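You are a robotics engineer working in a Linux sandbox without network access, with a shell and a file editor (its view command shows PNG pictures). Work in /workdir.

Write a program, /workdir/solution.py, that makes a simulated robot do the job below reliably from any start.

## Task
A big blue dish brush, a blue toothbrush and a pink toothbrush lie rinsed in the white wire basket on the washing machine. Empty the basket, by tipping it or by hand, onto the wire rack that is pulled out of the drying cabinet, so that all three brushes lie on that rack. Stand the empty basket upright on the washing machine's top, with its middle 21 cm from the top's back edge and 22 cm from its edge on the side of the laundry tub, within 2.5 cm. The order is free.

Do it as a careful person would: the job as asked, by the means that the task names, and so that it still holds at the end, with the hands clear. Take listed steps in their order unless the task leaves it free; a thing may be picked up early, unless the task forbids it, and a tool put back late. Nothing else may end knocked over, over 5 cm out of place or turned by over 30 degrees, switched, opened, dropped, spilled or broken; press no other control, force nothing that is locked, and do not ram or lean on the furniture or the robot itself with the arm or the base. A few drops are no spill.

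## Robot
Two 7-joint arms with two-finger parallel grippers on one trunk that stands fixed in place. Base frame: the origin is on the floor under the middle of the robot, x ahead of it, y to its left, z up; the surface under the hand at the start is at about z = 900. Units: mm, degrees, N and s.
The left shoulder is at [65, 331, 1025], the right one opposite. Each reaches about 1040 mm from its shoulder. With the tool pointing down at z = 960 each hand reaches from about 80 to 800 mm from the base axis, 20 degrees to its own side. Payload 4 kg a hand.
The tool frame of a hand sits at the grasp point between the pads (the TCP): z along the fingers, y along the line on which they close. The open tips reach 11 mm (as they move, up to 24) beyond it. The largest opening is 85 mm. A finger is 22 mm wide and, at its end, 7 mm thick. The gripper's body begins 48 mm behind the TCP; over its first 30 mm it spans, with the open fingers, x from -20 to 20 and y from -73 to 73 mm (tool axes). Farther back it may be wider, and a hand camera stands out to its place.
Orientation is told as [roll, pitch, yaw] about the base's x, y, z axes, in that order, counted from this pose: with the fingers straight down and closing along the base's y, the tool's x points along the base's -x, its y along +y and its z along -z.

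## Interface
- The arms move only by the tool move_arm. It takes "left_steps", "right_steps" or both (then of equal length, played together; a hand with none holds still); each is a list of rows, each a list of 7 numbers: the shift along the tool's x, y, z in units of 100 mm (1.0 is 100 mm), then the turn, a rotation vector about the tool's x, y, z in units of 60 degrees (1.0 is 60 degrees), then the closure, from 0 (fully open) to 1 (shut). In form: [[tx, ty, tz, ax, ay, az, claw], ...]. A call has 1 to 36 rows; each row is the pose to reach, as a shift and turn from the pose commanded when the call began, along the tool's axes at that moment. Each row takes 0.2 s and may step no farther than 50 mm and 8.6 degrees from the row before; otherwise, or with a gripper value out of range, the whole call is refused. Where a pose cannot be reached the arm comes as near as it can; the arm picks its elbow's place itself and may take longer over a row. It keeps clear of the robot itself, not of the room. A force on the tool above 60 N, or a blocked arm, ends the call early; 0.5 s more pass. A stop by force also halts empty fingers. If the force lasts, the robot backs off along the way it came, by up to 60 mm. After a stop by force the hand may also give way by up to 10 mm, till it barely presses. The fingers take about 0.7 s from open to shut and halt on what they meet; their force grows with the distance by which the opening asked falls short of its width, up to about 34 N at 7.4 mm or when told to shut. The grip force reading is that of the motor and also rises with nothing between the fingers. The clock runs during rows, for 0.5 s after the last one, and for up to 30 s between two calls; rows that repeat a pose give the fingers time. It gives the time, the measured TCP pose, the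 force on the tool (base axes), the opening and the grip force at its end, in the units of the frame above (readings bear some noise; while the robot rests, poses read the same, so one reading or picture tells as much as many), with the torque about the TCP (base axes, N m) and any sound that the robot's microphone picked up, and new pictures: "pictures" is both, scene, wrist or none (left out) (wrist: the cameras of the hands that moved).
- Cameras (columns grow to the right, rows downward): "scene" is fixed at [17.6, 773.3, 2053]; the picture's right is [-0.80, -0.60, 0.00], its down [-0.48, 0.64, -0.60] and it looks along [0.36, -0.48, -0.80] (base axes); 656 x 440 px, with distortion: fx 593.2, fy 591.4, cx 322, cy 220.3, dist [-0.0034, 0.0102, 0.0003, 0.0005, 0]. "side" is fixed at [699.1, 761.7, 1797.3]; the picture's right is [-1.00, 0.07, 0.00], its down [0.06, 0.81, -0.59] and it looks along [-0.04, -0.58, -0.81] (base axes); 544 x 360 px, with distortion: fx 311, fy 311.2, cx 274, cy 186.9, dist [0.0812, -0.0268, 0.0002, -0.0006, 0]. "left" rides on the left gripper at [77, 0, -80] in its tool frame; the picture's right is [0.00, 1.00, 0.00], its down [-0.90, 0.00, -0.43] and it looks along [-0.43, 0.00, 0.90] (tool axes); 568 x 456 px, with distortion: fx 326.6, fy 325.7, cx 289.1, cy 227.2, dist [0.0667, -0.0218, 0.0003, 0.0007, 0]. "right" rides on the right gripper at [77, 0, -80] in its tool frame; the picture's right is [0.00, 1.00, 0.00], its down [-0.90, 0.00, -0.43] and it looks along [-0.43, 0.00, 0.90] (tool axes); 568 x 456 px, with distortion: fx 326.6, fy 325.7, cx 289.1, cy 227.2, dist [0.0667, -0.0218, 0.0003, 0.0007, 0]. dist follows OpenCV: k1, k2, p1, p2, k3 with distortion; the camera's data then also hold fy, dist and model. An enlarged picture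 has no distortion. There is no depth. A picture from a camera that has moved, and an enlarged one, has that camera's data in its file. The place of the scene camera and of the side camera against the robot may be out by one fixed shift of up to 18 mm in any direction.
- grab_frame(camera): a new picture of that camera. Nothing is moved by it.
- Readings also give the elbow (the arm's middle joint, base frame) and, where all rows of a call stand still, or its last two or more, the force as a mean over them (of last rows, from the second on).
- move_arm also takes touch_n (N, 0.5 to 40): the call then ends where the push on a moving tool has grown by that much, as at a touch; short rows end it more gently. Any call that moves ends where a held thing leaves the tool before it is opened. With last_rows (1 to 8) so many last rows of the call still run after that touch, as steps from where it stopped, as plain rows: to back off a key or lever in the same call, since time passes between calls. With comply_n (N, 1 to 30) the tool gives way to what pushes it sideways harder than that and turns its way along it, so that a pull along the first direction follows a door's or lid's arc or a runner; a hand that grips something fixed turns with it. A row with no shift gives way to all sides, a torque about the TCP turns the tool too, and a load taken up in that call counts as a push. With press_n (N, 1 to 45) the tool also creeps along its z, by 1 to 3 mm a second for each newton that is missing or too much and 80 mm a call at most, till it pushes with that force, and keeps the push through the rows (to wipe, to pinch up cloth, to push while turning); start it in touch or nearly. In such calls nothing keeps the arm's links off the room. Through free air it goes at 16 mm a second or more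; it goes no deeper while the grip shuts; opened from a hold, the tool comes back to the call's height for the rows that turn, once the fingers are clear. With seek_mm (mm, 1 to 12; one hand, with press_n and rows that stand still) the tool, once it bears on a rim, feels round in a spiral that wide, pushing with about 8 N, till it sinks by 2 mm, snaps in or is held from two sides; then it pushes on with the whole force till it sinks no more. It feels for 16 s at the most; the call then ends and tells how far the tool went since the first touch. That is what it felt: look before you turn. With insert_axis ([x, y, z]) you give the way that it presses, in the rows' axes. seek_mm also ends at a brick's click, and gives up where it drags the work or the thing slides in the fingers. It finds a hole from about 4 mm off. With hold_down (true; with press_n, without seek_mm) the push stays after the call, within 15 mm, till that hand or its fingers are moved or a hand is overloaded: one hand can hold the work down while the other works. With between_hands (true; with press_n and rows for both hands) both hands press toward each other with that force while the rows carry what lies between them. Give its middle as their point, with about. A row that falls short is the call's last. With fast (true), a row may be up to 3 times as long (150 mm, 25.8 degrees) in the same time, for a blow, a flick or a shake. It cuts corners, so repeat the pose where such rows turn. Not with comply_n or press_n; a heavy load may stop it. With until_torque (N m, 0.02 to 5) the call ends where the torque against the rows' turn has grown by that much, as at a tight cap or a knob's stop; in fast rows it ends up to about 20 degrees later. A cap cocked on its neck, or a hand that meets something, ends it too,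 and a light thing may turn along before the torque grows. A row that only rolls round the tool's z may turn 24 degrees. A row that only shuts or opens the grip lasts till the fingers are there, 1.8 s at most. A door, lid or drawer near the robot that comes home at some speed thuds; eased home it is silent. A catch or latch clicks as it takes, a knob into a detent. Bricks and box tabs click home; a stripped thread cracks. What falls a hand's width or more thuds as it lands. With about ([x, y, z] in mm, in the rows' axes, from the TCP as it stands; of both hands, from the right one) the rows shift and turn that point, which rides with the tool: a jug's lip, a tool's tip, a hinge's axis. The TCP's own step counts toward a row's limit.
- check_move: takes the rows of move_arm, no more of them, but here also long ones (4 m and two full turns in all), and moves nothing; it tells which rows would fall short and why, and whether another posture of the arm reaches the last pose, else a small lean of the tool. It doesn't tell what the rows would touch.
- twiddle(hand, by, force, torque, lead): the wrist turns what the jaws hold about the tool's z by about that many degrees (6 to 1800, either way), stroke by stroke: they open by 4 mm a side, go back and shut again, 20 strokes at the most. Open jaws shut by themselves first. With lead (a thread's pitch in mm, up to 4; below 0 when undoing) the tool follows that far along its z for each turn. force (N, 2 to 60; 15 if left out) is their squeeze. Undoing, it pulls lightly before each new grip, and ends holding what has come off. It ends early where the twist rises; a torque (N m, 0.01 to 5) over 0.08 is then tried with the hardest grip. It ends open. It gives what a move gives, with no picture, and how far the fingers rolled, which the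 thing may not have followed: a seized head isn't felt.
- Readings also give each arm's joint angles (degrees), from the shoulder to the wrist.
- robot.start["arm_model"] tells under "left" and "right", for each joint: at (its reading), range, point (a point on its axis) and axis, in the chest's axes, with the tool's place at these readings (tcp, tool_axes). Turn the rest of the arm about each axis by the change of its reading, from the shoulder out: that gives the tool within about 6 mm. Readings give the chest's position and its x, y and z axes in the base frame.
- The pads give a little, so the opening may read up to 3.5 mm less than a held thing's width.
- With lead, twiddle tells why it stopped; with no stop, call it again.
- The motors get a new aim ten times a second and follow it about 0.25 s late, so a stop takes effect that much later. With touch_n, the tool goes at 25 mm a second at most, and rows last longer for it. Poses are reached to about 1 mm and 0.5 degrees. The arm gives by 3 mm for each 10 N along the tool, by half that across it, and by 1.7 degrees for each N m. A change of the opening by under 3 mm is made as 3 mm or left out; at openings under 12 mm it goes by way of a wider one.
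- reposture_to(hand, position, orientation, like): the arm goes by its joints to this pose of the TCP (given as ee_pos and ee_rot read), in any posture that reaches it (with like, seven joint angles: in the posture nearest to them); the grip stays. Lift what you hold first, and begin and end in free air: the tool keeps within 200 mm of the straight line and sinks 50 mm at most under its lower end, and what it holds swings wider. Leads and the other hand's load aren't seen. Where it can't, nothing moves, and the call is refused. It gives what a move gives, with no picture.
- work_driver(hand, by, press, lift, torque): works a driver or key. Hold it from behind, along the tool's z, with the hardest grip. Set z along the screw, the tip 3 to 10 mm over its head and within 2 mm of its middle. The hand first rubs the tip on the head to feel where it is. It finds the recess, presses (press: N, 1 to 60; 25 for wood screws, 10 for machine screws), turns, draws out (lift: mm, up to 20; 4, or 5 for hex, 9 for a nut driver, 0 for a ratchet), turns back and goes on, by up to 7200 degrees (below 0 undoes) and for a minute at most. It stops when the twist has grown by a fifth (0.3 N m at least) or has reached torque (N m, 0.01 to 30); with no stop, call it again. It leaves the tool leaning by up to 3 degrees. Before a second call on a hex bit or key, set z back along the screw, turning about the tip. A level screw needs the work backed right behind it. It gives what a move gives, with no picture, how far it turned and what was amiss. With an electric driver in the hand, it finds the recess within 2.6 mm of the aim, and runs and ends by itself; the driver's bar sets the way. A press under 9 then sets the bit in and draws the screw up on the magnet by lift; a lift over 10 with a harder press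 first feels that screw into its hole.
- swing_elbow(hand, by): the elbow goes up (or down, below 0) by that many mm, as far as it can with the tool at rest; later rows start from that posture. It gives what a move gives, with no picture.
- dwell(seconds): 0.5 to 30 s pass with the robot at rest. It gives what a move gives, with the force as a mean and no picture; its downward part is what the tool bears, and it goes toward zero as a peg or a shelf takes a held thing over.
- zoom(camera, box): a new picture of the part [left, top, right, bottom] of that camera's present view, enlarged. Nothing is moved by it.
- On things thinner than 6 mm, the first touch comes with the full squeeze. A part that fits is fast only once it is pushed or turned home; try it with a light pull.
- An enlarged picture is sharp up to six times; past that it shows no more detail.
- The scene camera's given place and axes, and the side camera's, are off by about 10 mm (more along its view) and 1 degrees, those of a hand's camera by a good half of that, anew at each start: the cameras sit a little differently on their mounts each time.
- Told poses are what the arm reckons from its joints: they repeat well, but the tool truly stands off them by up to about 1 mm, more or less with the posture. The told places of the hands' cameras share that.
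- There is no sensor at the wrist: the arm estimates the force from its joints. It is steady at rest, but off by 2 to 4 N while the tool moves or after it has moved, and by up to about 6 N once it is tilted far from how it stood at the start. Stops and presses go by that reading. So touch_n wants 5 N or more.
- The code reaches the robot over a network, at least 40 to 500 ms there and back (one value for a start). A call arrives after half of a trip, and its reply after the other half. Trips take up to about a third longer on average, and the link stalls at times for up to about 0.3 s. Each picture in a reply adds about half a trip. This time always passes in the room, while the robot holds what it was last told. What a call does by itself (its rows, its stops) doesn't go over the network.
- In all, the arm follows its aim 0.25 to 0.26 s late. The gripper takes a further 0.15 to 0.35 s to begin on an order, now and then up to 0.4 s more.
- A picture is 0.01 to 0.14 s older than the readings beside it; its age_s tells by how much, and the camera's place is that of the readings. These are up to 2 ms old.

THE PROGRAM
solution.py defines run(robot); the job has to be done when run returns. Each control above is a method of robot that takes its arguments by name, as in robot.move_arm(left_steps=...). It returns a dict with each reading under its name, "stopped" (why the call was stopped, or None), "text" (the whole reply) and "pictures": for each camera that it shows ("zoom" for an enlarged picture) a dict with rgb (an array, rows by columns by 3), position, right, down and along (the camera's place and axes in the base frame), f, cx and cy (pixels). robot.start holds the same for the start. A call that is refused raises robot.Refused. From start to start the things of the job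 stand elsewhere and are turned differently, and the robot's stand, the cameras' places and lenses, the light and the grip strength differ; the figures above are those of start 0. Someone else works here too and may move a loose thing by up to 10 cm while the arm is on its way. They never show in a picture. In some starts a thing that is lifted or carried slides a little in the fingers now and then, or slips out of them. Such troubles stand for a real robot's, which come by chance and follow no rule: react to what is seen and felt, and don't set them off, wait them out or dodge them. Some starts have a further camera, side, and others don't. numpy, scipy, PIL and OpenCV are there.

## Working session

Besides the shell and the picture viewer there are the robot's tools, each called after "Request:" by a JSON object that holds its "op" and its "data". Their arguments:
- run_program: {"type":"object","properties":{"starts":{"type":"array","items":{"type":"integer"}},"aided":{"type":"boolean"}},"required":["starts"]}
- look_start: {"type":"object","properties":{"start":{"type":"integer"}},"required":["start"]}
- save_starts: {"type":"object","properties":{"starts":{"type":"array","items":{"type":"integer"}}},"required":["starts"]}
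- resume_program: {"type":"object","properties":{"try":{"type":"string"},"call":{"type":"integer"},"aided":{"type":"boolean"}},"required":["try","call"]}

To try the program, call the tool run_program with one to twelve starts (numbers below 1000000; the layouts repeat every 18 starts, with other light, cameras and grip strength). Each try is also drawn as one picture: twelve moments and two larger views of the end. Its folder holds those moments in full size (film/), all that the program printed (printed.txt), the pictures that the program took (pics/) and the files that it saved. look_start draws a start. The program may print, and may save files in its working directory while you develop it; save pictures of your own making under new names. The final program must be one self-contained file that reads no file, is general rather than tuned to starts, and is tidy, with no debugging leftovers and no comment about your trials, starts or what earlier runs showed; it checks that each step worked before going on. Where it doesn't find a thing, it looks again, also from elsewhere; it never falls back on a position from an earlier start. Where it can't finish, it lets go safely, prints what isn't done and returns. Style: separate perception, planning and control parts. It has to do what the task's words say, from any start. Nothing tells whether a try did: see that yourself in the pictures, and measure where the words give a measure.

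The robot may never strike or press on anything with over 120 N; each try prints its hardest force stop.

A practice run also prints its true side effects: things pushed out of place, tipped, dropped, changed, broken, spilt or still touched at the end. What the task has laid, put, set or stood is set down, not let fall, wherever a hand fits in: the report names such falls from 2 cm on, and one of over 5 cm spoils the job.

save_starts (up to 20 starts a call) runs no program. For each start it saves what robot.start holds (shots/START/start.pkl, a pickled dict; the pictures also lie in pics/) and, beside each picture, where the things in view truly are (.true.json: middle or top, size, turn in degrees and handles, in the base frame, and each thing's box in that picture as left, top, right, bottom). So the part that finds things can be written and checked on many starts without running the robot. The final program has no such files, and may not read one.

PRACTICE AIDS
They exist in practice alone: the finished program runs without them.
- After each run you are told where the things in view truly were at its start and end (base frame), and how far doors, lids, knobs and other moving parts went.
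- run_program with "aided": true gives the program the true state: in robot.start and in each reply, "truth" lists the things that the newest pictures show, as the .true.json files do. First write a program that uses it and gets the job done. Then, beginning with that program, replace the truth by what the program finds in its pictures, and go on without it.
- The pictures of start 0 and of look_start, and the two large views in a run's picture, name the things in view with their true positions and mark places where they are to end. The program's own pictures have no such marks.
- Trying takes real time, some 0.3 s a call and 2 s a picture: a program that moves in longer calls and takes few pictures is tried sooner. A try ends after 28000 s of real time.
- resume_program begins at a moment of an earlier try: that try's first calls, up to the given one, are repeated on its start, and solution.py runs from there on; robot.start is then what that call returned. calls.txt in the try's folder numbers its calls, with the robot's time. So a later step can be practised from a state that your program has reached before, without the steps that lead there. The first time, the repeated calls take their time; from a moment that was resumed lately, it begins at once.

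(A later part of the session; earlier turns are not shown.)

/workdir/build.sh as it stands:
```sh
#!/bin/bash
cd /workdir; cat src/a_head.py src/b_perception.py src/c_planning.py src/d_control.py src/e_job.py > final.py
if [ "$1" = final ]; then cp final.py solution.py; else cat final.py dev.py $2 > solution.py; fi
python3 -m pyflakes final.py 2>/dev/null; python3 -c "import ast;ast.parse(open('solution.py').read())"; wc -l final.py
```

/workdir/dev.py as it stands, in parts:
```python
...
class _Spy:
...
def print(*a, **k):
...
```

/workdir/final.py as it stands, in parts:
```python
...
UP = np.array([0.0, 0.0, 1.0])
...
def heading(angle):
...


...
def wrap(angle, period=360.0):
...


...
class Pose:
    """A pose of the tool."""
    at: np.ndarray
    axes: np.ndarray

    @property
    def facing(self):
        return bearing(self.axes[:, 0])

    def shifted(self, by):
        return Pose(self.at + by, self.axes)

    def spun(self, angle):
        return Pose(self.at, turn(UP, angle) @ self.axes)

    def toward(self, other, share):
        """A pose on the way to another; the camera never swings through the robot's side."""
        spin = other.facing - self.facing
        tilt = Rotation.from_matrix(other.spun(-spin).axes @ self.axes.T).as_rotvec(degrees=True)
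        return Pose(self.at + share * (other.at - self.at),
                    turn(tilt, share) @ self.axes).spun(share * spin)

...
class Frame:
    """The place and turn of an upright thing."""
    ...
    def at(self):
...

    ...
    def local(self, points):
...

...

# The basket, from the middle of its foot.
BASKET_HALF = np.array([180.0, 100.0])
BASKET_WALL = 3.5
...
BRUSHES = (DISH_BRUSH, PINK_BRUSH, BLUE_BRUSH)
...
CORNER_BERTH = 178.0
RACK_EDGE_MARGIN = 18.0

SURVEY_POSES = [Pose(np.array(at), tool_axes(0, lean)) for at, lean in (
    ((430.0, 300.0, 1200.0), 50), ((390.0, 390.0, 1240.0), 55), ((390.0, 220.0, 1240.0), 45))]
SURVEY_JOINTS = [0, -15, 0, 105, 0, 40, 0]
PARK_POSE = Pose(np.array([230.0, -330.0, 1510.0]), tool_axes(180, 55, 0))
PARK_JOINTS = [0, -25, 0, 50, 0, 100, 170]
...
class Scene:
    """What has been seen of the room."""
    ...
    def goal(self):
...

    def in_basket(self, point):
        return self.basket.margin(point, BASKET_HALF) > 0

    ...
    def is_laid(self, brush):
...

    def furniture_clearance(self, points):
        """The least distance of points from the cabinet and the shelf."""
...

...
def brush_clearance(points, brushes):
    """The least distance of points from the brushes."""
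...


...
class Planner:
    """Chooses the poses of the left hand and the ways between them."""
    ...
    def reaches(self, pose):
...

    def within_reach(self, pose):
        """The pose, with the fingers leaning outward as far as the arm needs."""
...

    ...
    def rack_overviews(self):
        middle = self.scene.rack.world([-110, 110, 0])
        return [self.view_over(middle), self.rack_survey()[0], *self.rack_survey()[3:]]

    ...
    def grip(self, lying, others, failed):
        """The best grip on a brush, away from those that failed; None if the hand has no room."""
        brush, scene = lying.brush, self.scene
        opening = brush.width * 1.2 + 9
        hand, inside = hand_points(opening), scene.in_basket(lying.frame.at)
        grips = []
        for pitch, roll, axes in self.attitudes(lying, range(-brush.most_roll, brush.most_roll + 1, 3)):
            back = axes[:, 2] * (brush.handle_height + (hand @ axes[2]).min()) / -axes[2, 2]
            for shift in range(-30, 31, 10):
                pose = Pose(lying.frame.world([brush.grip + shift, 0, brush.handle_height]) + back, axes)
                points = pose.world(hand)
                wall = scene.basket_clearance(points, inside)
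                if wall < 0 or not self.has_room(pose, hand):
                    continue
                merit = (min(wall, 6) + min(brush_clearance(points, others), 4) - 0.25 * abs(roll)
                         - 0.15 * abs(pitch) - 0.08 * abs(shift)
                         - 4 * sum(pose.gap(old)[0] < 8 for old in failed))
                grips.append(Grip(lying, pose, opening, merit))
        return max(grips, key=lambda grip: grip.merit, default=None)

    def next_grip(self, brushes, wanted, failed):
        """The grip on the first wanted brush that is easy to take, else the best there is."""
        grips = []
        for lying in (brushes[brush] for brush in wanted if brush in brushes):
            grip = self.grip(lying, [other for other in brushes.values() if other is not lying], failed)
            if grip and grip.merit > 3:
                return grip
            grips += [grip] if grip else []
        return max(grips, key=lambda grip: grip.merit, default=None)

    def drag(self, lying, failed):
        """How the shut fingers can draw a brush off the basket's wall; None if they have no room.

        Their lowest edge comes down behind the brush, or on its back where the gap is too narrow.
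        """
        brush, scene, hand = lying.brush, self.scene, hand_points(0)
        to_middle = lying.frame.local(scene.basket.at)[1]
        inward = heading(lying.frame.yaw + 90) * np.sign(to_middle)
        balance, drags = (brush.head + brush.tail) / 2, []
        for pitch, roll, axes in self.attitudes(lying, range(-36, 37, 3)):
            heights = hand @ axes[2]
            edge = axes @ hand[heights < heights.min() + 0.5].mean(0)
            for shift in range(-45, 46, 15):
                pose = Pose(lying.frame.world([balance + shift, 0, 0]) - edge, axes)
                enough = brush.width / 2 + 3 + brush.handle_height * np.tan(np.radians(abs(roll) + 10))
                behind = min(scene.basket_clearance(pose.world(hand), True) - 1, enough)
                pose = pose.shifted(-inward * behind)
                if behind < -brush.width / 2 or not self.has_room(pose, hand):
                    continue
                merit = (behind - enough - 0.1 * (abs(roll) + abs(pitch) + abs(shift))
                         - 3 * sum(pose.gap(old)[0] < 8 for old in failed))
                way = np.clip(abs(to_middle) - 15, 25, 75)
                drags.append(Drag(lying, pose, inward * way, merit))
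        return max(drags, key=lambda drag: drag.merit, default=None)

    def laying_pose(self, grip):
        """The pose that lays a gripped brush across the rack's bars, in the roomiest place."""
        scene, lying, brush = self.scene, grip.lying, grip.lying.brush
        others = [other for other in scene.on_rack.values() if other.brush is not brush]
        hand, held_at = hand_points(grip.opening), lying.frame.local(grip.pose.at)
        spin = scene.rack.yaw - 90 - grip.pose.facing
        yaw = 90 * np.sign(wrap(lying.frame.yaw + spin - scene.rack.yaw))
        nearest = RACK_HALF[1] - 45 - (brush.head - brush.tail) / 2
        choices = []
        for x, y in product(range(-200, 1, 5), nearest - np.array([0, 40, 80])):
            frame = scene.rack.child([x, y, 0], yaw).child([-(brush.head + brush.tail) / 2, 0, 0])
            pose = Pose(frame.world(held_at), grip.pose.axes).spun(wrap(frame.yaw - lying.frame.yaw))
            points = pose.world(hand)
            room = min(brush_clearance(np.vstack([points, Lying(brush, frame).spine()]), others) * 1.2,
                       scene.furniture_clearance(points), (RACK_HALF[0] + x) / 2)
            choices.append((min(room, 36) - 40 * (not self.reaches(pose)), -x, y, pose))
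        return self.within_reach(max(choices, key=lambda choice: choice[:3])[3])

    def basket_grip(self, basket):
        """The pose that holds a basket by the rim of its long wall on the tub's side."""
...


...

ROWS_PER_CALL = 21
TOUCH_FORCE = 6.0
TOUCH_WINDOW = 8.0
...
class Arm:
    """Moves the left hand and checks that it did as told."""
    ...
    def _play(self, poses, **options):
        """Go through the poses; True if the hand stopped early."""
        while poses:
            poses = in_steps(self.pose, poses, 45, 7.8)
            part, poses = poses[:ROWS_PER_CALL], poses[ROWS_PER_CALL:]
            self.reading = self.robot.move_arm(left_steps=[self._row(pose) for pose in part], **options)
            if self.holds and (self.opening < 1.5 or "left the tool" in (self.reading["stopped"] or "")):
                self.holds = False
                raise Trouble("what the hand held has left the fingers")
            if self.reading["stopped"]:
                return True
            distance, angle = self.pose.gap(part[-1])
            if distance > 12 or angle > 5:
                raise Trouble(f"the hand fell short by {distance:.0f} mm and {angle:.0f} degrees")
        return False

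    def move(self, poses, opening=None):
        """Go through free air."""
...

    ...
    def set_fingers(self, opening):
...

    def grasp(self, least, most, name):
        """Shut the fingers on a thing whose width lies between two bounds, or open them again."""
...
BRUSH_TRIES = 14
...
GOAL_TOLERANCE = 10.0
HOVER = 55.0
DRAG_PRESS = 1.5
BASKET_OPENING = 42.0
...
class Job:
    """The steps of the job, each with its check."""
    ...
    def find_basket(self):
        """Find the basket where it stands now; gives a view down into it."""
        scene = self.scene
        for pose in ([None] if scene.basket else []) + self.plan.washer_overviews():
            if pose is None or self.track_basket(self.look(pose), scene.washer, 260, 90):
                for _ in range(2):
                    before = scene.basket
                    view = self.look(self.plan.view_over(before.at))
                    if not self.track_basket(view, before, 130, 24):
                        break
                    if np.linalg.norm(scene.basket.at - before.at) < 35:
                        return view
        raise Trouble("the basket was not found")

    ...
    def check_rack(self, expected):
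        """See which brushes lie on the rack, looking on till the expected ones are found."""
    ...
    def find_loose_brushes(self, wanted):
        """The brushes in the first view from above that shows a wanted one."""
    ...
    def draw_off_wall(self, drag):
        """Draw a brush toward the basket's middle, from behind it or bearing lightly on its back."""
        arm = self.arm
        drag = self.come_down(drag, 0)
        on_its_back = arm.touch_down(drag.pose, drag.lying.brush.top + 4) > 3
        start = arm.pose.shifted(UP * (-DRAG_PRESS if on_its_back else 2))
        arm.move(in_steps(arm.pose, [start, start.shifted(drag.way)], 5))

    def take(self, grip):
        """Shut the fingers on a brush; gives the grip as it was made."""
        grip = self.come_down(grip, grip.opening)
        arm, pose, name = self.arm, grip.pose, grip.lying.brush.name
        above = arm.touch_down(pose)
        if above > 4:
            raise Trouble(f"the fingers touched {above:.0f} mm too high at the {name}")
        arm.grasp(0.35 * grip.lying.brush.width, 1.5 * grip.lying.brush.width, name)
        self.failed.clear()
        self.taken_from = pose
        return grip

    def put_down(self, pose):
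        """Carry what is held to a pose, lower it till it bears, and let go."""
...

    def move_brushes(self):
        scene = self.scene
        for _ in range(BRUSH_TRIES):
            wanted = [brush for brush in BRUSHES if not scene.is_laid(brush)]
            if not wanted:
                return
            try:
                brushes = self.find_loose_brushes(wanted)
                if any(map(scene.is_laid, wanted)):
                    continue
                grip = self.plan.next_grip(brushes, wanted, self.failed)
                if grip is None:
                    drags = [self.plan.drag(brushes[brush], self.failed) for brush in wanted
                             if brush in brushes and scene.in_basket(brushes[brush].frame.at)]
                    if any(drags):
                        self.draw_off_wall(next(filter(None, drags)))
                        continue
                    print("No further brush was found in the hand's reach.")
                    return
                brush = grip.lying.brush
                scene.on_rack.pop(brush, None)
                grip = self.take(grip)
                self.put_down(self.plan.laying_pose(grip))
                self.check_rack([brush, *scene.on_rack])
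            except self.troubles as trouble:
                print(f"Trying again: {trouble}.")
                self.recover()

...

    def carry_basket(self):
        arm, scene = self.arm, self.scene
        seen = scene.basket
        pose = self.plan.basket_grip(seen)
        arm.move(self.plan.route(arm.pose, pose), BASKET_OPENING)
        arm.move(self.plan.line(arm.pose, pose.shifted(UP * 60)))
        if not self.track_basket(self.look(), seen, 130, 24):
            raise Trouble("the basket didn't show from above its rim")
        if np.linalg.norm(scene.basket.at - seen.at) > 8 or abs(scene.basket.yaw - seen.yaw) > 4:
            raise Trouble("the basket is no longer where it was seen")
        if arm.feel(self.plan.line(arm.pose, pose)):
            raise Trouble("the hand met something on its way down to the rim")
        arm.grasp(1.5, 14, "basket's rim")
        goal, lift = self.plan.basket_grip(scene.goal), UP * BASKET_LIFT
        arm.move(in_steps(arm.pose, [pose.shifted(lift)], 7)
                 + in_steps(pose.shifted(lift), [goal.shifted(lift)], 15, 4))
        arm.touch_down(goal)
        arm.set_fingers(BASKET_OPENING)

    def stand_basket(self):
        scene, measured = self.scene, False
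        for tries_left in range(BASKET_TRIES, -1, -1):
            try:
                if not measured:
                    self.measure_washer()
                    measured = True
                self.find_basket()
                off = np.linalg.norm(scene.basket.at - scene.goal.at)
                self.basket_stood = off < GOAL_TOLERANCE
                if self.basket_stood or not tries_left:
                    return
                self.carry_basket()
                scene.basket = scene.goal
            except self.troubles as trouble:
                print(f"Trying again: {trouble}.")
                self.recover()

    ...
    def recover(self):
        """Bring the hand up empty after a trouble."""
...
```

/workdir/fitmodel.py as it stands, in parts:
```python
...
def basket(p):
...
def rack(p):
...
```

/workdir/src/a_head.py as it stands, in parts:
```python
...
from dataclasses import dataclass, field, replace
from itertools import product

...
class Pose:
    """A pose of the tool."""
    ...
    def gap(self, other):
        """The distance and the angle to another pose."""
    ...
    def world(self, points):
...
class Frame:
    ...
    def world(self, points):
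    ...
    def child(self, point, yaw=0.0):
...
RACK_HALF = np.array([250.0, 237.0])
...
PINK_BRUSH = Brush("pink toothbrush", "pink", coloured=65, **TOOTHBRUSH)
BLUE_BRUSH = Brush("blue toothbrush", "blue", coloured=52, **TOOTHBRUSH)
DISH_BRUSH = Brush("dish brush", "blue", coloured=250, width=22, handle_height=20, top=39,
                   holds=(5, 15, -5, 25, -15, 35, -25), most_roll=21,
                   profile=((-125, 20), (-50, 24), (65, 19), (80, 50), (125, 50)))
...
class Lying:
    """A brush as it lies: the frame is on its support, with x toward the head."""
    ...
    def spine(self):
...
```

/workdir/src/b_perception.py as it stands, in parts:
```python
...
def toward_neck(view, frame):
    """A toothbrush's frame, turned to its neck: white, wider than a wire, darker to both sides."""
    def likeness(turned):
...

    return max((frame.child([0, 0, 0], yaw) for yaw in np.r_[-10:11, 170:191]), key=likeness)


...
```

View /workdir/v/a.png

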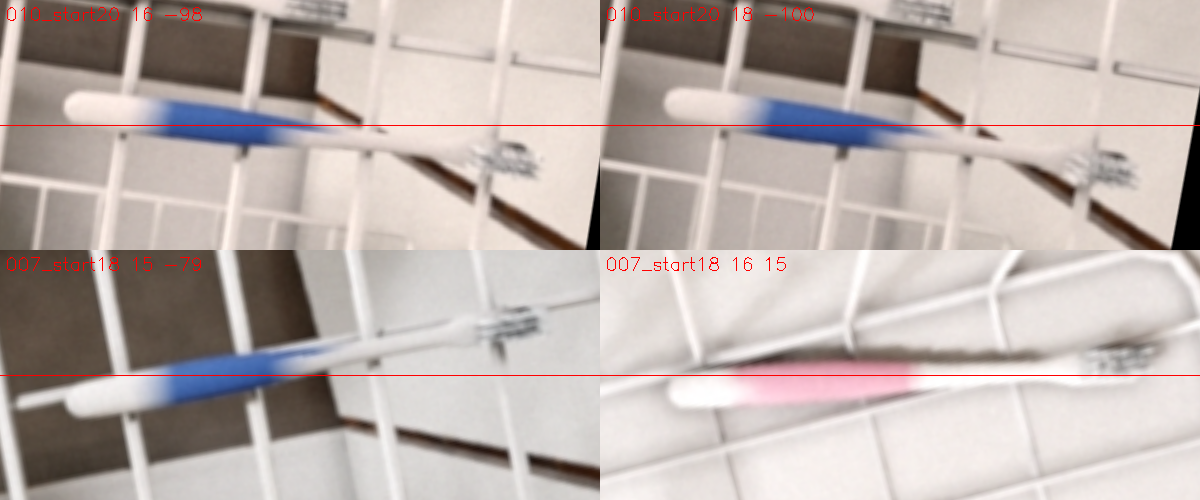

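```bash
cd /workdir && cp src/b_perception.py v/b_keep.py && for R in 0 2 4 6 10; do sed "s/np.r_\[-10:11, 170:191\]/np.r_[-$R:$R+1, 180-$R:181+$R]/" v/b_keep.py > src/b_perception.py; echo "R=$R"; (cat t6.py; echo "import numpy as np; e=np.array([r[0] for r in res if not (r[1].startswith('007') and r[2][0]=='p' and r[0]>8 and r[0]<30)]); print('flips',(e>90).sum(),'mean',e[e<90].mean().round(2),'top',np.sort(e[e<90])[-8:].round(1))") | python3 - | tail -1; done; cp v/b_keep.py src/b_perception.py
```

```text
R=0
flips 43 mean 1.62 top [3.5 3.5 3.6 3.8 3.8 4.1 4.2 4.3]
R=2
flips 0 mean 1.24 top [2.4 2.5 2.6 2.8 2.9 3.6 4.  5.2]
R=4
flips 0 mean 1.29 top [2.4 2.5 2.6 2.8 2.9 3.6 6.  7.2]
R=6
flips 0 mean 1.3 top [2.4 2.5 2.6 2.8 2.9 3.6 6.  8.2]
R=10
flips 0 mean 1.43 top [ 2.5  2.6  2.8  2.9  3.6  8.2 10.  11.3]
```

```bash
cd /workdir && python3 - <<'EOF'
def sub(path, old, new):
    s=open(path).read(); assert s.count(old)==1,(path,old,s.count(old)); open(path,'w').write(s.replace(old,new))
A,B,C,D,E=[f'src/{n}.py' for n in ('a_head','b_perception','c_planning','d_control','e_job')]
sub(B,'np.r_[-10:11, 170:191]','np.r_[-4:5, 176:185]')
sub(C,'''RACK_EDGE_MARGIN = 18.0
''','''RACK_EDGE_MARGIN = 18.0
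LANES = {DISH_BRUSH: -172, PINK_BRUSH: -100, BLUE_BRUSH: -48}
LANE_MIDDLE = 70.0
WORKING_PLACE = np.array([-95.0, 30.0, 0.0])
EASY_MERIT = 3.0
''')
sub(C,'''        middle = self.scene.rack.world([-110, 110, 0])
''','''        middle = self.scene.rack.world([-110, LANE_MIDDLE, 0])
''')
sub(C,'''            for shift in range(-30, 31, 10):
                pose = Pose(lying.frame.world([brush.grip + shift, 0, brush.handle_height]) + back, axes)
''','''            for place in brush.holds:
                pose = Pose(lying.frame.world([place, 0, brush.handle_height]) + back, axes)
''')
sub(C,'''                         - 0.15 * abs(pitch) - 0.08 * abs(shift)
''','''                         - 0.2 * abs(pitch) - 0.08 * abs(place - brush.holds[0])
                         - 0.005 * abs(pose.facing + 45)
''')
sub(C,'grip.merit > 3:','grip.merit > EASY_MERIT:')
sub(C,'''        nearest = RACK_HALF[1] - 45 - (brush.head - brush.tail) / 2
        choices = []
        for x, y in product(range(-200, 1, 5), nearest - np.array([0, 40, 80])):
            frame = scene.rack.child([x, y, 0], yaw).child([-(brush.head + brush.tail) / 2, 0, 0])
''','''        choices = []
        for x, deeper in product(range(-200, 1, 4), (0, 40, 80)):
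            frame = scene.rack.child([x, LANE_MIDDLE - deeper, 0], yaw)
''')
sub(C,'''            room = min(brush_clearance(np.vstack([points, Lying(brush, frame).spine()]), others) * 1.2,
                       scene.furniture_clearance(points), (RACK_HALF[0] + x) / 2)
            choices.append((min(room, 36) - 40 * (not self.reaches(pose)), -x, y, pose))
        return self.within_reach(max(choices, key=lambda choice: choice[:3])[3])
''','''            room = min(brush_clearance(np.vstack([points, Lying(brush, frame).spine()]), others),
                       scene.furniture_clearance(points), 20)
            merit = room - 10 * (not self.reaches(pose)) - 0.05 * (abs(x - LANES[brush]) + deeper)
            choices.append((merit, pose))
        return self.within_reach(max(choices, key=lambda choice: choice[0])[1])
''')
sub(C,"in the roomiest place.","in its lane if there is room.")
sub(D,'''ROWS_PER_CALL = 21
''','''ROWS_PER_CALL = 36
TURN_PER_CALL = 165.0
''')
sub(D,'''            part, poses = poses[:ROWS_PER_CALL], poses[ROWS_PER_CALL:]
''','''            part = list(takewhile(lambda pose: self.pose.gap(pose)[1] < TURN_PER_CALL,
                                  poses[:ROWS_PER_CALL]))
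            poses = poses[len(part):]
''')
sub(A,'from itertools import product','from itertools import product, takewhile')
EOF
python3 - <<'EOF'
import json,glob,os
for s in sorted(map(int,os.listdir('/workdir/shots'))):
    T={}
    for f in glob.glob(f'/workdir/shots/{s}/pics/*.true.json'):
        d=json.load(open(f))
        for t in (d if isinstance(d,list) else d.get('things',d)):
            T.setdefault(t['name'],t)
    print(s,{k[:9]:[round(x) for x in (v.get('centre') or v.get('top'))[:2]]+[v.get('yaw')] for k,v in T.items() if k in('freezer basket','washing machine top','top of the middle drying rack','dish brush')})
EOF
```

```text
0 {'dish brus': [727, 396, 0.0], 'top of th': [470, -285, -90.0], 'freezer b': [727, 361, -90.0], 'washing m': [825, 300, -90.0]}
1 {'dish brus': [658, 289, 0.0], 'top of th': [420, -285, -90.0], 'freezer b': [658, 254, -90.0], 'washing m': [775, 300, -90.0]}
2 {'dish brus': [673, 237, 0.0], 'top of th': [420, -285, -90.0], 'freezer b': [673, 202, -90.0], 'washing m': [775, 300, -90.0]}
3 {'dish brus': [688, 208, 0.0], 'top of th': [420, -335, -90.0], 'freezer b': [688, 173, -90.0], 'washing m': [775, 250, -90.0]}
4 {'dish brus': [715, 254, 0.0], 'top of th': [420, -335, -90.0], 'freezer b': [715, 219, -90.0], 'washing m': [775, 250, -90.0]}
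5 {'dish brus': [718, 203, 0.0], 'top of th': [470, -285, -90.0], 'freezer b': [718, 168, -90.0], 'washing m': [825, 300, -90.0]}
6 {'dish brus': [713, 388, 0.0], 'top of th': [420, -285, -90.0], 'freezer b': [713, 353, -90.0], 'washing m': [775, 300, -90.0]}
7 {'dish brus': [762, 422, 0.0], 'top of th': [420, -235, -90.0], 'freezer b': [762, 387, -90.0], 'washing m': [775, 350, -90.0]}
8 {'dish brus': [761, 309, 0.0], 'top of th': [420, -235, -90.0], 'freezer b': [761, 274, -90.0], 'washing m': [775, 350, -90.0]}
9 {'dish brus': [652, 261, 0.0], 'top of th': [420, -235, -90.0], 'freezer b': [652, 226, -90.0], 'washing m': [775, 350, -90.0]}
10 {'dish brus': [739, 200, 0.0], 'top of th': [420, -235, -90.0], 'freezer b': [739, 165, -90.0], 'washing m': [775, 350, -90.0]}
11 {'dish brus': [652, 270, 0.0], 'top of th': [420, -285, -90.0], 'freezer b': [652, 235, -90.0], 'washing m': [775, 300, -90.0]}
12 {'dish brus': [674, 345, 0.0], 'top of th': [420, -285, -90.0], 'freezer b': [674, 310, -90.0], 'washing m': [775, 300, -90.0]}
13 {'dish brus': [651, 412, 0.0], 'top of th': [420, -235, -90.0], 'freezer b': [651, 377, -90.0], 'washing m': [775, 350, -90.0]}
14 {'dish brus': [743, 432, 0.0], 'top of th': [470, -285, -90.0], 'freezer b': [743, 397, -90.0], 'washing m': [825, 300, -90.0]}
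15 {'dish brus': [698, 339, 0.0], 'top of th': [420, -235, -90.0], 'freezer b': [698, 304, -90.0], 'washing m': [775, 350, -90.0]}
16 {'dish brus': [701, 220, 0.0], 'top of th': [470, -235, -90.0], 'freezer b': [701, 185, -90.0], 'washing m': [825, 350, -90.0]}
17 {'dish brus': [673, 376, 0.0], 'top of th': [420, -235, -90.0], 'freezer b': [673, 341, -90.0], 'washing m': [775, 350, -90.0]}
```

```bash
cd /workdir && python3 - <<'EOF'
def sub(path, old, new):
    s=open(path).read(); assert s.count(old)==1,(path,old,s.count(old)); open(path,'w').write(s.replace(old,new))
A,B,C,D,E=[f'src/{n}.py' for n in ('a_head','b_perception','c_planning','d_control','e_job')]
s=open(C).read()
i=s.index('    def next_grip'); j=s.index('    def drag(')
s=s[:i]+s[j:]
s=s.replace('''    def laying_pose(''','''    def next_step(self, brushes, wanted, failed):
        """An easy grip on a wanted brush, else a fair one, else a drag, else any grip, or None."""
        loose, grips = [brushes[brush] for brush in wanted if brush in brushes], []
        for lying in loose:
            grip = self.grip(lying, [other for other in brushes.values() if other is not lying], failed)
            if grip and grip.merit > EASY_MERIT:
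                return grip
            grips += [grip] if grip else []
        best = max(grips, key=lambda grip: grip.merit, default=None)
        if best and best.merit > 0:
            return best
        return next(filter(None, (self.drag(lying, failed) for lying in loose)), best)

    def laying_pose(''')
open(C,'w').write(s)
sub(C,'''        inward = heading(lying.frame.yaw + 90) * np.sign(to_middle)
''','''        if abs(to_middle) < NEAR_MIDDLE or not scene.in_basket(lying.frame.at):
            return None
        inward = heading(lying.frame.yaw + 90) * np.sign(to_middle)
''')
sub(C,'''off the basket's wall; None if they have no room.''','''off the basket's wall, or None.''')
sub(C,'''EASY_MERIT = 3.0
''','''EASY_MERIT = 3.0
NEAR_MIDDLE = 35.0
''')
sub(C,'''    def in_basket(self, point):''','''    @property
    def working_place(self):
        """Where the hand has room and reach all over the basket."""
        return self.washer.child(WORKING_PLACE)

    def basket_is_at(self, place, tolerance):
        return np.linalg.norm(self.basket.at - place.at) < tolerance

    def in_basket(self, point):''')
s=open(E).read()
i=s.index('    def move_brushes'); j=s.index('    # The basket\n')
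s=s[:i]+'''    def move_brush(self, grip):
        brush = grip.lying.brush
        self.scene.on_rack.pop(brush, None)
        self.put_down(self.plan.laying_pose(self.take(grip)))
        self.check_rack([brush, *self.scene.on_rack])

    def move_brushes(self):
        scene = self.scene
        for _ in range(BRUSH_TRIES):
            wanted = [brush for brush in BRUSHES if not scene.is_laid(brush)]
            if not wanted:
                return
            try:
                brushes = self.find_loose_brushes(wanted)
                if any(map(scene.is_laid, wanted)):
                    continue
                step = self.plan.next_step(brushes, wanted, self.failed)
                if isinstance(step, Grip):
                    self.move_brush(step)
                elif isinstance(step, Drag):
                    self.draw_off_wall(step)
                elif not scene.basket_is_at(scene.working_place, 25):
                    self.find_basket()
                    self.carry_basket(scene.working_place)
                else:
                    print("No further brush was found in the hand's reach.")
                    return
            except self.troubles as trouble:
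                print(f"Trying again: {trouble}.")
                self.recover()

'''+s[j:]
open(E,'w').write(s)
sub(E,'def carry_basket(self):','def carry_basket(self, place):')
sub(E,'self.plan.basket_grip(scene.goal), UP','self.plan.basket_grip(place), UP')
sub(E,'''        arm.set_fingers(BASKET_OPENING)

    def stand_basket''','''        arm.set_fingers(BASKET_OPENING)
        scene.basket = place

    def stand_basket''')
sub(E,'''                off = np.linalg.norm(scene.basket.at - scene.goal.at)
                self.basket_stood = off < GOAL_TOLERANCE
''','''                self.basket_stood = scene.basket_is_at(scene.goal, GOAL_TOLERANCE)
''')
sub(E,'''                self.carry_basket()
                scene.basket = scene.goal
''','''                self.carry_basket(scene.goal)
''')
sub(E,'''        if np.linalg.norm(scene.basket.at - seen.at) > 8 or abs(scene.basket.yaw - seen.yaw) > 4:''','''        if not scene.basket_is_at(seen, 8) or abs(scene.basket.yaw - seen.yaw) > 4:''')
sub(E,'''                    if np.linalg.norm(scene.basket.at - before.at) < 35:''','''                    if scene.basket_is_at(before, 35):''')
sub(E,'''        arm.grasp(0.35 *''','''        arm.move([arm.pose.shifted(-UP * LIGHT_PRESS)])
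        arm.grasp(0.35 *''')
sub(E,'DRAG_PRESS = 1.5','LIGHT_PRESS = 1.0')
sub(E,'-DRAG_PRESS if','-LIGHT_PRESS if')
EOF
./build.sh dev; cat > t7.py <<'EOF'
import json,glob,os,time
exec(open('final.py').read())
SH=np.array([65.4,330.9,1024.9])
def layout(s):
    T={}
    for f in glob.glob(f'/workdir/shots/{s}/pics/*.true.json'):
        d=json.load(open(f))
        for t in (d if isinstance(d,list) else d.get('things',d)): T.setdefault(t['name'],t)
    w=T['washing machine top']['top']; r=T['top of the middle drying rack']['top']; b=T['freezer basket']['centre']
    return Scene(Frame(w[0],w[1],850,0),Frame(r[0],r[1],902,0),Frame(b[0],b[1],850,0))
def show(g):
    if g is None: return 'None'
    z=g.pose.axes[:,2]; l=g.lying.frame.local(g.pose.at)
    return f"{type(g).__name__[0]}{g.lying.brush.name[:4]} p{np.degrees(np.arcsin(z[0])):.0f} r{np.degrees(np.arcsin(z[1])):.0f} s{l[0]:.0f} m{g.merit:.1f}"
if __name__=='__main__':
  for s in range(18):
    sc=layout(s); P=Planner(sc,SH)
    br={b:Lying(b,sc.basket.child([x,y,6])) for b,x,y in((DISH_BRUSH,0,35),(PINK_BRUSH,-62,-31),(BLUE_BRUSH,8,-6))}
    out=[]
    while br:
        g=P.next_step(br,list(br),[]); 
        if not isinstance(g,Grip): out.append(show(g)); break
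        lp=P.laying_pose(g); b=g.lying.brush
        spin=wrap(lp.facing-g.pose.facing); held=g.lying.frame.local(g.pose.at)
        fr=Frame(lp.at[0],lp.at[1],902,-90).child([-held[0],-held[1],0]); sc.on_rack[b]=Lying(b,fr); del br[b]
        tilt=np.degrees(np.arccos(np.clip((lp.axes@g.pose.axes.T)[2,2],-1,1)))
        out.append(show(g)+f" ->{sc.rack.local(fr.at)[:2].round().astype(int)} t{tilt:.0f}")
    print(s,' | '.join(out), P.reaches(P.basket_grip(sc.goal)))
EOF
python3 t7.py
```

```text
1262 final.py
0 Gdish p0 r9 s5 m7.5 ->[-172   70] t0 | Gpink p0 r-3 s-10 m7.4 ->[-100   70] t0 | Gblue p0 r0 s10 m9.8 ->[-44  70] t0 True
1 Gdish p0 r9 s5 m7.5 ->[-172   70] t0 | Gpink p0 r-3 s-10 m7.4 ->[-100   70] t0 | Gblue p0 r0 s10 m9.8 ->[-44  70] t0 True
2 Gdish p0 r9 s5 m7.5 ->[-172   70] t0 | Gpink p0 r-3 s-10 m7.4 ->[-100   70] t0 | Gblue p0 r0 s10 m9.8 ->[-44  70] t0 True
3 Gdish p0 r9 s5 m7.5 ->[-172   70] t0 | Gpink p0 r-3 s-10 m7.4 ->[-100   70] t0 | Gblue p0 r0 s10 m9.8 ->[-44  70] t2 True
4 Gdish p0 r9 s5 m7.5 ->[-172   70] t0 | Gpink p0 r-3 s-10 m7.4 ->[-100   70] t0 | Gblue p0 r0 s10 m9.8 ->[-44  70] t2 True
5 Gdish p0 r9 s5 m7.5 ->[-172   70] t0 | Gpink p0 r-3 s-10 m7.4 ->[-100   70] t0 | Gblue p0 r0 s0 m9.0 ->[-44  70] t0 True
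6 Gdish p0 r9 s5 m7.5 ->[-172   70] t0 | Gpink p0 r-3 s-10 m7.4 ->[-100   70] t0 | Gblue p0 r0 s10 m9.8 ->[-44  70] t0 True
7 Gdish p5 r9 s4 m6.5 ->[-172   70] t0 | Gpink p0 r-3 s-10 m7.4 ->[-100   70] t0 | Gblue p5 r0 s-2 m8.0 ->[-44  70] t0 True
8 Gdish p5 r9 s4 m6.5 ->[-172   70] t0 | Gpink p0 r-3 s-10 m7.4 ->[-100   70] t0 | Gblue p5 r-3 s8 m8.0 ->[-48  70] t0 True
9 Gdish p0 r9 s5 m7.5 ->[-172   70] t0 | Gpink p0 r-3 s-10 m7.4 ->[-100   70] t0 | Gblue p0 r0 s10 m9.8 ->[-44  70] t0 True
10 Gdish p5 r9 s4 m6.5 ->[-172   70] t0 | Gpink p0 r-3 s-10 m7.4 ->[-100   70] t0 | Gblue p5 r0 s8 m8.8 ->[-44  70] t0 True
11 Gdish p0 r9 s5 m7.5 ->[-172   70] t0 | Gpink p0 r-3 s-10 m7.4 ->[-100   70] t0 | Gblue p0 r0 s10 m9.8 ->[-44  70] t0 True
12 Gdish p0 r9 s5 m7.5 ->[-172   70] t0 | Gpink p0 r-3 s-10 m7.4 ->[-100   70] t0 | Gblue p0 r0 s10 m9.8 ->[-44  70] t0 True
13 Gdish p0 r9 s5 m7.5 ->[-172   70] t0 | Gpink p0 r-3 s-10 m7.4 ->[-100   70] t0 | Gblue p0 r0 s10 m9.8 ->[-44  70] t0 True
14 Gdish p0 r9 s5 m7.5 ->[-172   70] t0 | Gpink p0 r-3 s-10 m7.4 ->[-100   70] t0 | Gblue p5 r0 s8 m8.8 ->[-44  70] t0 True
15 Gdish p0 r9 s5 m7.5 ->[-172   70] t0 | Gpink p0 r-3 s-10 m7.4 ->[-100   70] t0 | Gblue p0 r0 s10 m9.8 ->[-44  70] t0 True
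16 Gdish p0 r9 s5 m7.5 ->[-172   70] t0 | Gpink p0 r-3 s-10 m7.4 ->[-100   70] t0 | Gblue p0 r0 s10 m9.8 ->[-44  70] t0 True
17 Gdish p0 r9 s5 m7.5 ->[-172   70] t0 | Gpink p0 r-3 s-10 m7.4 ->[-100   70] t0 | Gblue p0 r0 s10 m9.8 ->[-44  70] t0 True
```

```bash
cd /workdir && cat > t8.py <<'EOF'
exec(open('t7.py').read().split("if __name__")[0])
for s in (0,10):
  for b,xs,ys in((PINK_BRUSH,(-112,-62,40),(-88,-75,-60,-50,-42,42,50,60,88)),(DISH_BRUSH,(-48,48),(-71,-60,-50,50,60,71))):
    for x in xs:
        sc=layout(s); P=Planner(sc,SH); out=[]; t=time.time()
        for y in ys:
            g=P.next_step({b:Lying(b,sc.basket.child([x,y,6]))},[b],[]); out.append(f"{y}:"+show(g).replace(b.name[:4],''))
        print(s,b.name[:4],x,' | '.join(out),round((time.time()-t)/len(ys),2))
EOF
python3 t8.py
```

```text
0 pink -112 -88:D p0 r-30 s34 m-22.3 | -75:D p0 r-30 s34 m-9.3 | -60:D p0 r-27 s34 m-2.7 | -50:D p0 r-21 s34 m-2.1 | -42:G p0 r-6 s10 m3.1 | 42:G p0 r6 s10 m3.1 | 50:D p0 r21 s34 m-2.1 | 60:D p0 r27 s34 m-2.7 | 88:D p0 r30 s34 m-22.3 0.64
0 pink -62 -88:D p0 r-30 s34 m-22.3 | -75:D p0 r-30 s34 m-9.3 | -60:D p0 r-27 s34 m-2.7 | -50:D p0 r-21 s34 m-2.1 | -42:G p0 r-6 s10 m3.1 | 42:G p0 r6 s10 m3.1 | 50:D p0 r21 s34 m-2.1 | 60:D p0 r27 s34 m-2.7 | 88:D p0 r30 s34 m-22.3 0.55
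0 pink 40 -88:D p15 r-32 s39 m-24.2 | -75:D p15 r-32 s39 m-11.2 | -60:D p15 r-26 s39 m-4.2 | -50:D p15 r-20 s39 m-3.6 | -42:G p5 r-6 s8 m2.0 | 42:G p5 r6 s8 m2.0 | 50:D p15 r20 s39 m-3.6 | 60:D p15 r26 s39 m-4.2 | 88:D p10 r29 s41 m-23.3 0.54
0 dish -48 -71:D p0 r-30 s0 m-21.4 | -60:G p0 r-21 s5 m3.4 | -50:G p0 r-18 s5 m5.3 | 50:G p0 r18 s5 m5.3 | 60:G p0 r21 s5 m3.4 | 71:D p0 r30 s0 m-21.4 0.42
0 dish 48 -71:D p10 r-29 s7 m-22.4 | -60:G p5 r-21 s-6 m1.2 | -50:G p5 r-18 s-6 m3.5 | 50:G p5 r18 s4 m4.3 | 60:G p5 r21 s4 m2.0 | 71:D p5 r30 s9 m-21.9 0.43
10 pink -112 -88:D p0 r-30 s34 m-22.3 | -75:D p0 r-30 s34 m-9.3 | -60:D p0 r-27 s34 m-2.7 | -50:D p0 r-21 s34 m-2.1 | -42:G p0 r-6 s10 m3.1 | 42:G p0 r6 s10 m3.1 | 50:D p0 r15 s34 m-8.3 | 60:D p0 r15 s34 m-18.3 | 88:None 0.5
10 pink -62 -88:D p0 r-30 s34 m-22.3 | -75:D p0 r-30 s34 m-9.3 | -60:D p0 r-27 s34 m-2.7 | -50:D p0 r-21 s34 m-2.1 | -42:G p0 r-6 s10 m3.1 | 42:G p0 r6 s10 m3.1 | 50:D p0 r15 s34 m-8.3 | 60:D p0 r15 s34 m-18.3 | 88:None 0.42
10 pink 40 -88:D p15 r-32 s39 m-24.2 | -75:D p15 r-32 s39 m-11.2 | -60:D p15 r-26 s39 m-4.2 | -50:D p15 r-20 s39 m-3.6 | -42:G p10 r-6 s-4 m0.0 | 42:G p10 r6 s6 m0.8 | 50:D p25 r14 s34 m-14.0 | 60:D p25 r14 s34 m-24.0 | 88:None 0.36
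10 dish -48 -71:D p0 r-30 s0 m-21.4 | -60:G p0 r-21 s5 m3.4 | -50:G p0 r-18 s5 m5.3 | 50:D p0 r15 s0 m-18.8 | 60:D p0 r15 s0 m-28.8 | 71:None 0.43
10 dish 48 -71:D p10 r-29 s7 m-22.4 | -60:G p5 r-21 s-16 m0.4 | -50:G p10 r-18 s3 m3.3 | 50:D p5 r15 s-36 m-24.1 | 60:D p5 r15 s-36 m-34.1 | 71:None 0.41
```

```bash
cd /workdir && sed -n 36,44p runs/007_start18/calls.txt | cut -c1-150; cat > x2.py <<'EOF'

Arm.shoulder = np.array([65.4, 330.9, 1024.9])
def run(robot):
    robot = _Spy(robot)
    try:
        job = Job(robot); sc = job.scene; arm = job.arm
        sc.washer, sc.rack, sc.basket = Frame(826, 299, 850, .3), Frame(470.4, -287, 902, .4), Frame(727, 360, 850, .4)
        job.offset = np.array([-6.1, -1.9, 5.9, 0.4, 0.3, 0.2])
        sc.on_rack[DISH_BRUSH] = Lying(DISH_BRUSH, sc.rack.child([-180, 67, 0], -90))
        job.move_brushes()
    finally: _pk.dump(_VIEWS, open("views.pkl", "wb"))
EOF
./build.sh dev x2.py
```

```text
36 100.9 s grab_frame
37 106.4 s move_arm
38 106.5 s grab_frame
39 108.3 s move_arm
40 109.6 s move_arm
41 112.5 s move_arm
42 113.9 s move_arm
43 115.1 s move_arm
44 117.0 s move_arm
1262 final.py
```

Request:
{"op": "resume_program", "data": {"try": "007_start18", "call": 41}}

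```text
start 18: the program ran to its end; ended at 240 s after 49 calls; force stops 0; side effects: none; picture: runs/014_start18/film.png
truly, at the start (base frame, mm): dish brush middle [727.0, 396.0, 876.0], turned 0.0 degrees; top of the middle drying rack top [470.0, -285.0, 900.0], turned -90.0 degrees; toothbrush middle [697.0, 331.0, 864.0], turned 0.0 degrees; toothbrush middle [767.0, 356.0, 864.0], turned 0.0 degrees; freezer basket middle [727.0, 361.0, 935.0], turned -90.0 degrees; washing machine top top [825.0, 300.0, 850.0], turned -90.0 degrees; middle drying rack middle [470.0, -285.0, 896.0], slid to 360.0 (shut 0.0, open 360.0); washing machine start button middle [544.0, 45.0, 760.0], slid to -0.0 (shut 0.0, open 2.0); washing machine power button middle [544.0, 150.0, 760.0], slid to -0.0 (shut 0.0, open 2.0)
truly, at the end (base frame, mm): dish brush middle [300.0, -219.0, 920.0], turned -89.0 degrees; top of the middle drying rack top [470.0, -285.0, 900.0], turned -90.0 degrees; toothbrush middle [365.0, -249.0, 908.0], turned -91.0 degrees; toothbrush middle [421.0, -246.0, 908.0], turned -90.0 degrees; freezer basket middle [720.0, 385.0, 935.0], turned -87.0 degrees; washing machine top top [825.0, 300.0, 850.0], turned -90.0 degrees; middle drying rack middle [470.0, -285.0, 896.0], slid to 359.9 (shut 0.0, open 360.0)
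truly, parts that move: middle drying rack slides from 0 (shut) to 360 (open) mm: 360 at the start, 359.9 to 360 on the way, 359.9 at the end; washing machine start button slides from 0 (shut) to 2 (open) mm: -0 at the start, -0 to -0 on the way, -0 at the end; washing machine power button slides from 0 (shut) to 2 (open) mm: -0 at the start, -0 to -0 on the way, -0 at the end; washing machine program dial turns from 0 (shut) to 315 (open) degrees: 0 at the start, 0 to 0 on the way, 0 at the end; washing machine soap drawer slides from 0 (shut) to 200 (open) mm: 0 at the start, 0 to 0 on the way, 0 at the end; washing machine drum turns from 0 (shut) to 120 (open) degrees: 0 at the start, 0 to 0 on the way, 0 at the end; drying cabinet door turns from 0 (shut) to 86 (open) degrees: 86 at the start, 86 to 86 on the way, 86 at the end
```

```bash
cd /workdir && cut -c1-175 runs/014_start18/dev.txt | sed 's/ q \[[^]]*\]//' | head -70
```

```text
1 move 10  t 115.1 [666.3, 361.2, 1149.0] [0.3, 24.6, -179.5] w 84.8 F [0.2, -0.9, -0.8] 
2 picture 0
    find_outline B [727.1, 360.3, 854.5] 0.4 s0.90 v0.88 [-6.1, -1.9, 5.9, 0.4, 0.3, 0.2] (1.7s)
    find_brushes pink [754.5, 278.7, 856.0] 13.8 | blue [736.2, 353.4, 856.0] 1.8 (1.4s)
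    grip None (0.1s)
    grip blue toothbrush [746.2, 353.7, 879.4] z[0.0, 0.0, -1.0] face 2 merit 9.8 (0.1s)
3 move 5  t 121.1 [747.4, 353.4, 1110.7] [0.1, 16.8, -178.5] w 26.7 F [0.6, 0.9, 1.1] 
4 move 3 T t 124.2 [746.6, 354.0, 1050.8] [-0.3, 11.0, -178.2] w 26.7 F [1.5, 0.0, 0.5] 
5 picture 1
    sideways_error 0.25 (0.0s)
6 move 3 T t 129.7 [746.3, 354.2, 934.5] [0.0, 2.1, -178.2] w 26.7 F [1.0, 1.7, 0.9] 
7 picture 2
    sideways_error 0.5 (0.0s)
8 move 1  t 131.0 [745.6, 353.6, 925.3] [0.2, -0.1, -178.3] w 26.7 F [-0.1, 1.2, 0.5] 
9 move 1 T t 133.2 [746.4, 354.2, 887.0] [-0.3, -0.1, -178.3] w 26.7 F [1.6, 1.2, 1.6] 
10 move 13 T t 135.9 [746.1, 354.5, 880.4] [-0.3, -0.1, -178.3] w 26.7 F [0.9, 1.2, 2.3] stopped in row 10 (left hand): the force on 
11 move 1  t 136.7 [746.2, 354.6, 880.3] [-0.3, 0.0, -178.3] w 26.7 F [0.9, 1.2, 3.1] 
12 move 1  t 138.0 [746.2, 353.8, 881.0] [-0.1, 0.0, -178.3] w 14.8 F [1.3, 0.2, 2.9] 
    laying_pose [422.0, -227.3, 925.4] z[0.0, 0.0, -1.0] (0.1s)
13 move 28  t 145.1 [424.0, -226.6, 1009.5] [-2.3, 3.6, 90.7] w 14.4 F [-0.3, 0.2, 0.0] 
14 move 2 T t 148.1 [421.8, -227.0, 950.0] [0.0, 0.2, 90.2] w 14.4 F [-0.4, 0.4, 2.2] 
15 move 1 T t 149.5 [422.2, -227.7, 933.2] [0.0, -0.3, 90.3] w 14.4 F [-0.1, 0.6, 1.0] 
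16 move 14 T t 152.8 [422.2, -227.7, 925.2] [0.0, -0.2, 90.3] w 14.4 F [0.0, -0.2, 1.1] stopped in row 13 (left hand): the force 
17 move 1  t 154.1 [422.2, -227.7, 925.1] [0.0, -0.2, 90.3] w 28.0 F [0.1, -0.3, 0.8] 
18 move 8  t 157.1 [360.4, -158.3, 1158.3] [0.3, 25.2, 90.7] w 85.3 F [0.2, -1.4, 0.2] 
19 picture 3
    find_brushes dish [298.1, -220.7, 902.0] -90.1 | blue [422.0, -216.4, 902.0] -89.4 (1.1s)
20 move 20  t 163.8 [666.3, 358.9, 1153.1] [0.1, 25.1, -179.5] w 85.3 F [0.1, -0.3, 0.0] 
21 picture 4
    find_outline B [726.9, 361.0, 854.1] 0.5 s0.93 v0.89 [-6.1, -1.9, 5.9, 0.4, 0.3, 0.2] (1.9s)
    find_brushes pink [754.2, 279.4, 856.0] 14.0 (1.3s)
    grip None (0.1s)
    drag pink toothbrush [809.8, 288.4, 881.1] z[0.3, -0.48, -0.83] way [-17.1, 68.7, 0.0] merit -8.4 (0.6s)
22 move 7  t 171.7 [809.6, 289.0, 1109.6] [36.5, 15.9, -160.3] w 0.0 F [0.9, 1.0, -1.5] 
23 move 2 T t 174.7 [810.4, 288.3, 1049.8] [34.7, 10.7, -160.3] w 0.0 F [0.7, 0.1, -0.3] 
24 picture 5
    sideways_error 1.75 (0.0s)
25 move 3 T t 180.2 [809.3, 288.8, 936.1] [33.2, 8.2, -160.5] w 0.0 F [0.8, -1.7, -1.0] 
26 picture 6
    sideways_error 0.75 (0.0s)
27 move 1  t 181.6 [809.1, 289.2, 925.4] [33.4, 8.6, -160.6] w 0.0 F [0.3, -1.7, -1.5] 
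28 move 1 T t 183.4 [810.1, 289.2, 897.6] [33.2, 8.1, -160.5] w 0.0 F [0.5, 0.0, -1.5] 
29 move 21 T t 188.0 [809.7, 288.7, 880.7] [33.4, 8.6, -160.5] w 0.0 F [-0.2, -0.4, 0.5] stopped in row 20 (left hand): the force
30 move 16  t 191.9 [792.8, 357.9, 884.1] [33.4, 8.7, -160.5] w 0.0 F [-0.4, -3.6, 1.7] 
31 move 12  t 195.7 [668.3, 361.3, 1147.0] [0.4, 25.0, -179.5] w 85.3 F [2.1, -0.4, -0.5] 
32 picture 7
    find_outline B [718.4, 386.6, 854.2] 3.9 s0.92 v0.84 [-6.1, -1.9, 5.9, 0.4, 0.3, 0.2] (1.8s)
    find_brushes pink [738.7, 343.7, 856.0] 18.2 (1.4s)
    grip pink toothbrush [757.0, 352.0, 881.4] z[0.03, -0.1, -0.99] face 18 merit 2.0 (0.1s)
33 move 6  t 202.9 [756.6, 352.5, 1110.9] [10.6, 16.0, -161.1] w 27.2 F [0.9, 0.6, -0.7] 
34 move 3 T t 205.9 [756.5, 351.4, 1050.7] [9.3, 10.9, -161.4] w 27.2 F [0.5, -0.3, 1.3] 
35 picture 8
    sideways_error 0.25 (0.0s)
36 move 3 T t 211.5 [756.8, 352.4, 936.4] [6.6, 2.5, -161.7] w 27.2 F [0.1, 0.5, 0.0] 
37 picture 9
    sideways_error 0.5 (0.0s)
38 move 1  t 213.4 [757.5, 352.7, 927.5] [6.0, -0.1, -162.1] w 27.2 F [0.9, 0.0, 1.0] 
39 move 1 T t 215.6 [756.2, 351.7, 889.4] [5.9, -0.2, -161.7] w 27.2 F [1.7, 0.9, -0.3] 
40 move 14 T t 218.7 [757.2, 352.8, 882.0] [5.9, -0.1, -161.6] w 27.2 F [0.9, 0.8, 0.1] stopped in row 12 (left hand): the force o
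41 move 1  t 219.5 [757.3, 352.3, 882.0] [5.9, 0.0, -161.6] w 27.6 F [1.4, 1.7, 1.3] 
42 move 1  t 220.8 [757.0, 352.1, 881.8] [5.9, 0.0, -162.2] w 14.0 F [0.4, 0.7, 1.6] 
    laying_pose [368.2, -237.7, 927.4] z[-0.1, -0.0, -0.99] (0.2s)
43 move 31  t 228.7 [370.3, -238.3, 1009.2] [4.3, 3.2, 90.8] w 14.0 F [-0.3, -0.4, 1.5] 
44 move 2 T t 231.8 [368.6, -238.1, 952.7] [6.2, 0.1, 90.2] w 14.0 F [0.7, 1.3, 0.6] 
45 move 1 T t 233.3 [367.9, -237.2, 935.3] [5.7, 0.1, 90.2] w 14.0 F [0.7, 0.4, 2.0] 
46 move 14 T t 236.6 [368.4, -237.5, 926.1] [6.0, 0.0, 90.5] w 14.0 F [1.8, 1.2, 2.2] stopped in row 13 (left hand): the force on
47 move 1  t 237.9 [368.4, -237.6, 926.2] [6.0, 0.0, 90.5] w 27.6 F [1.6, 0.9, 2.4] 
48 move 8  t 240.1 [359.4, -157.2, 1159.1] [-0.1, 24.9, 90.6] w 85.3 F [0.9, 0.7, -0.6] 
49 picture 10
    find_brushes dish [299.6, -221.2, 902.0] -89.7 | pink [367.2, -219.2, 902.0] -90.8 | blue [422.3, -216.4, 902.0] -88.7 (1.1s)
```

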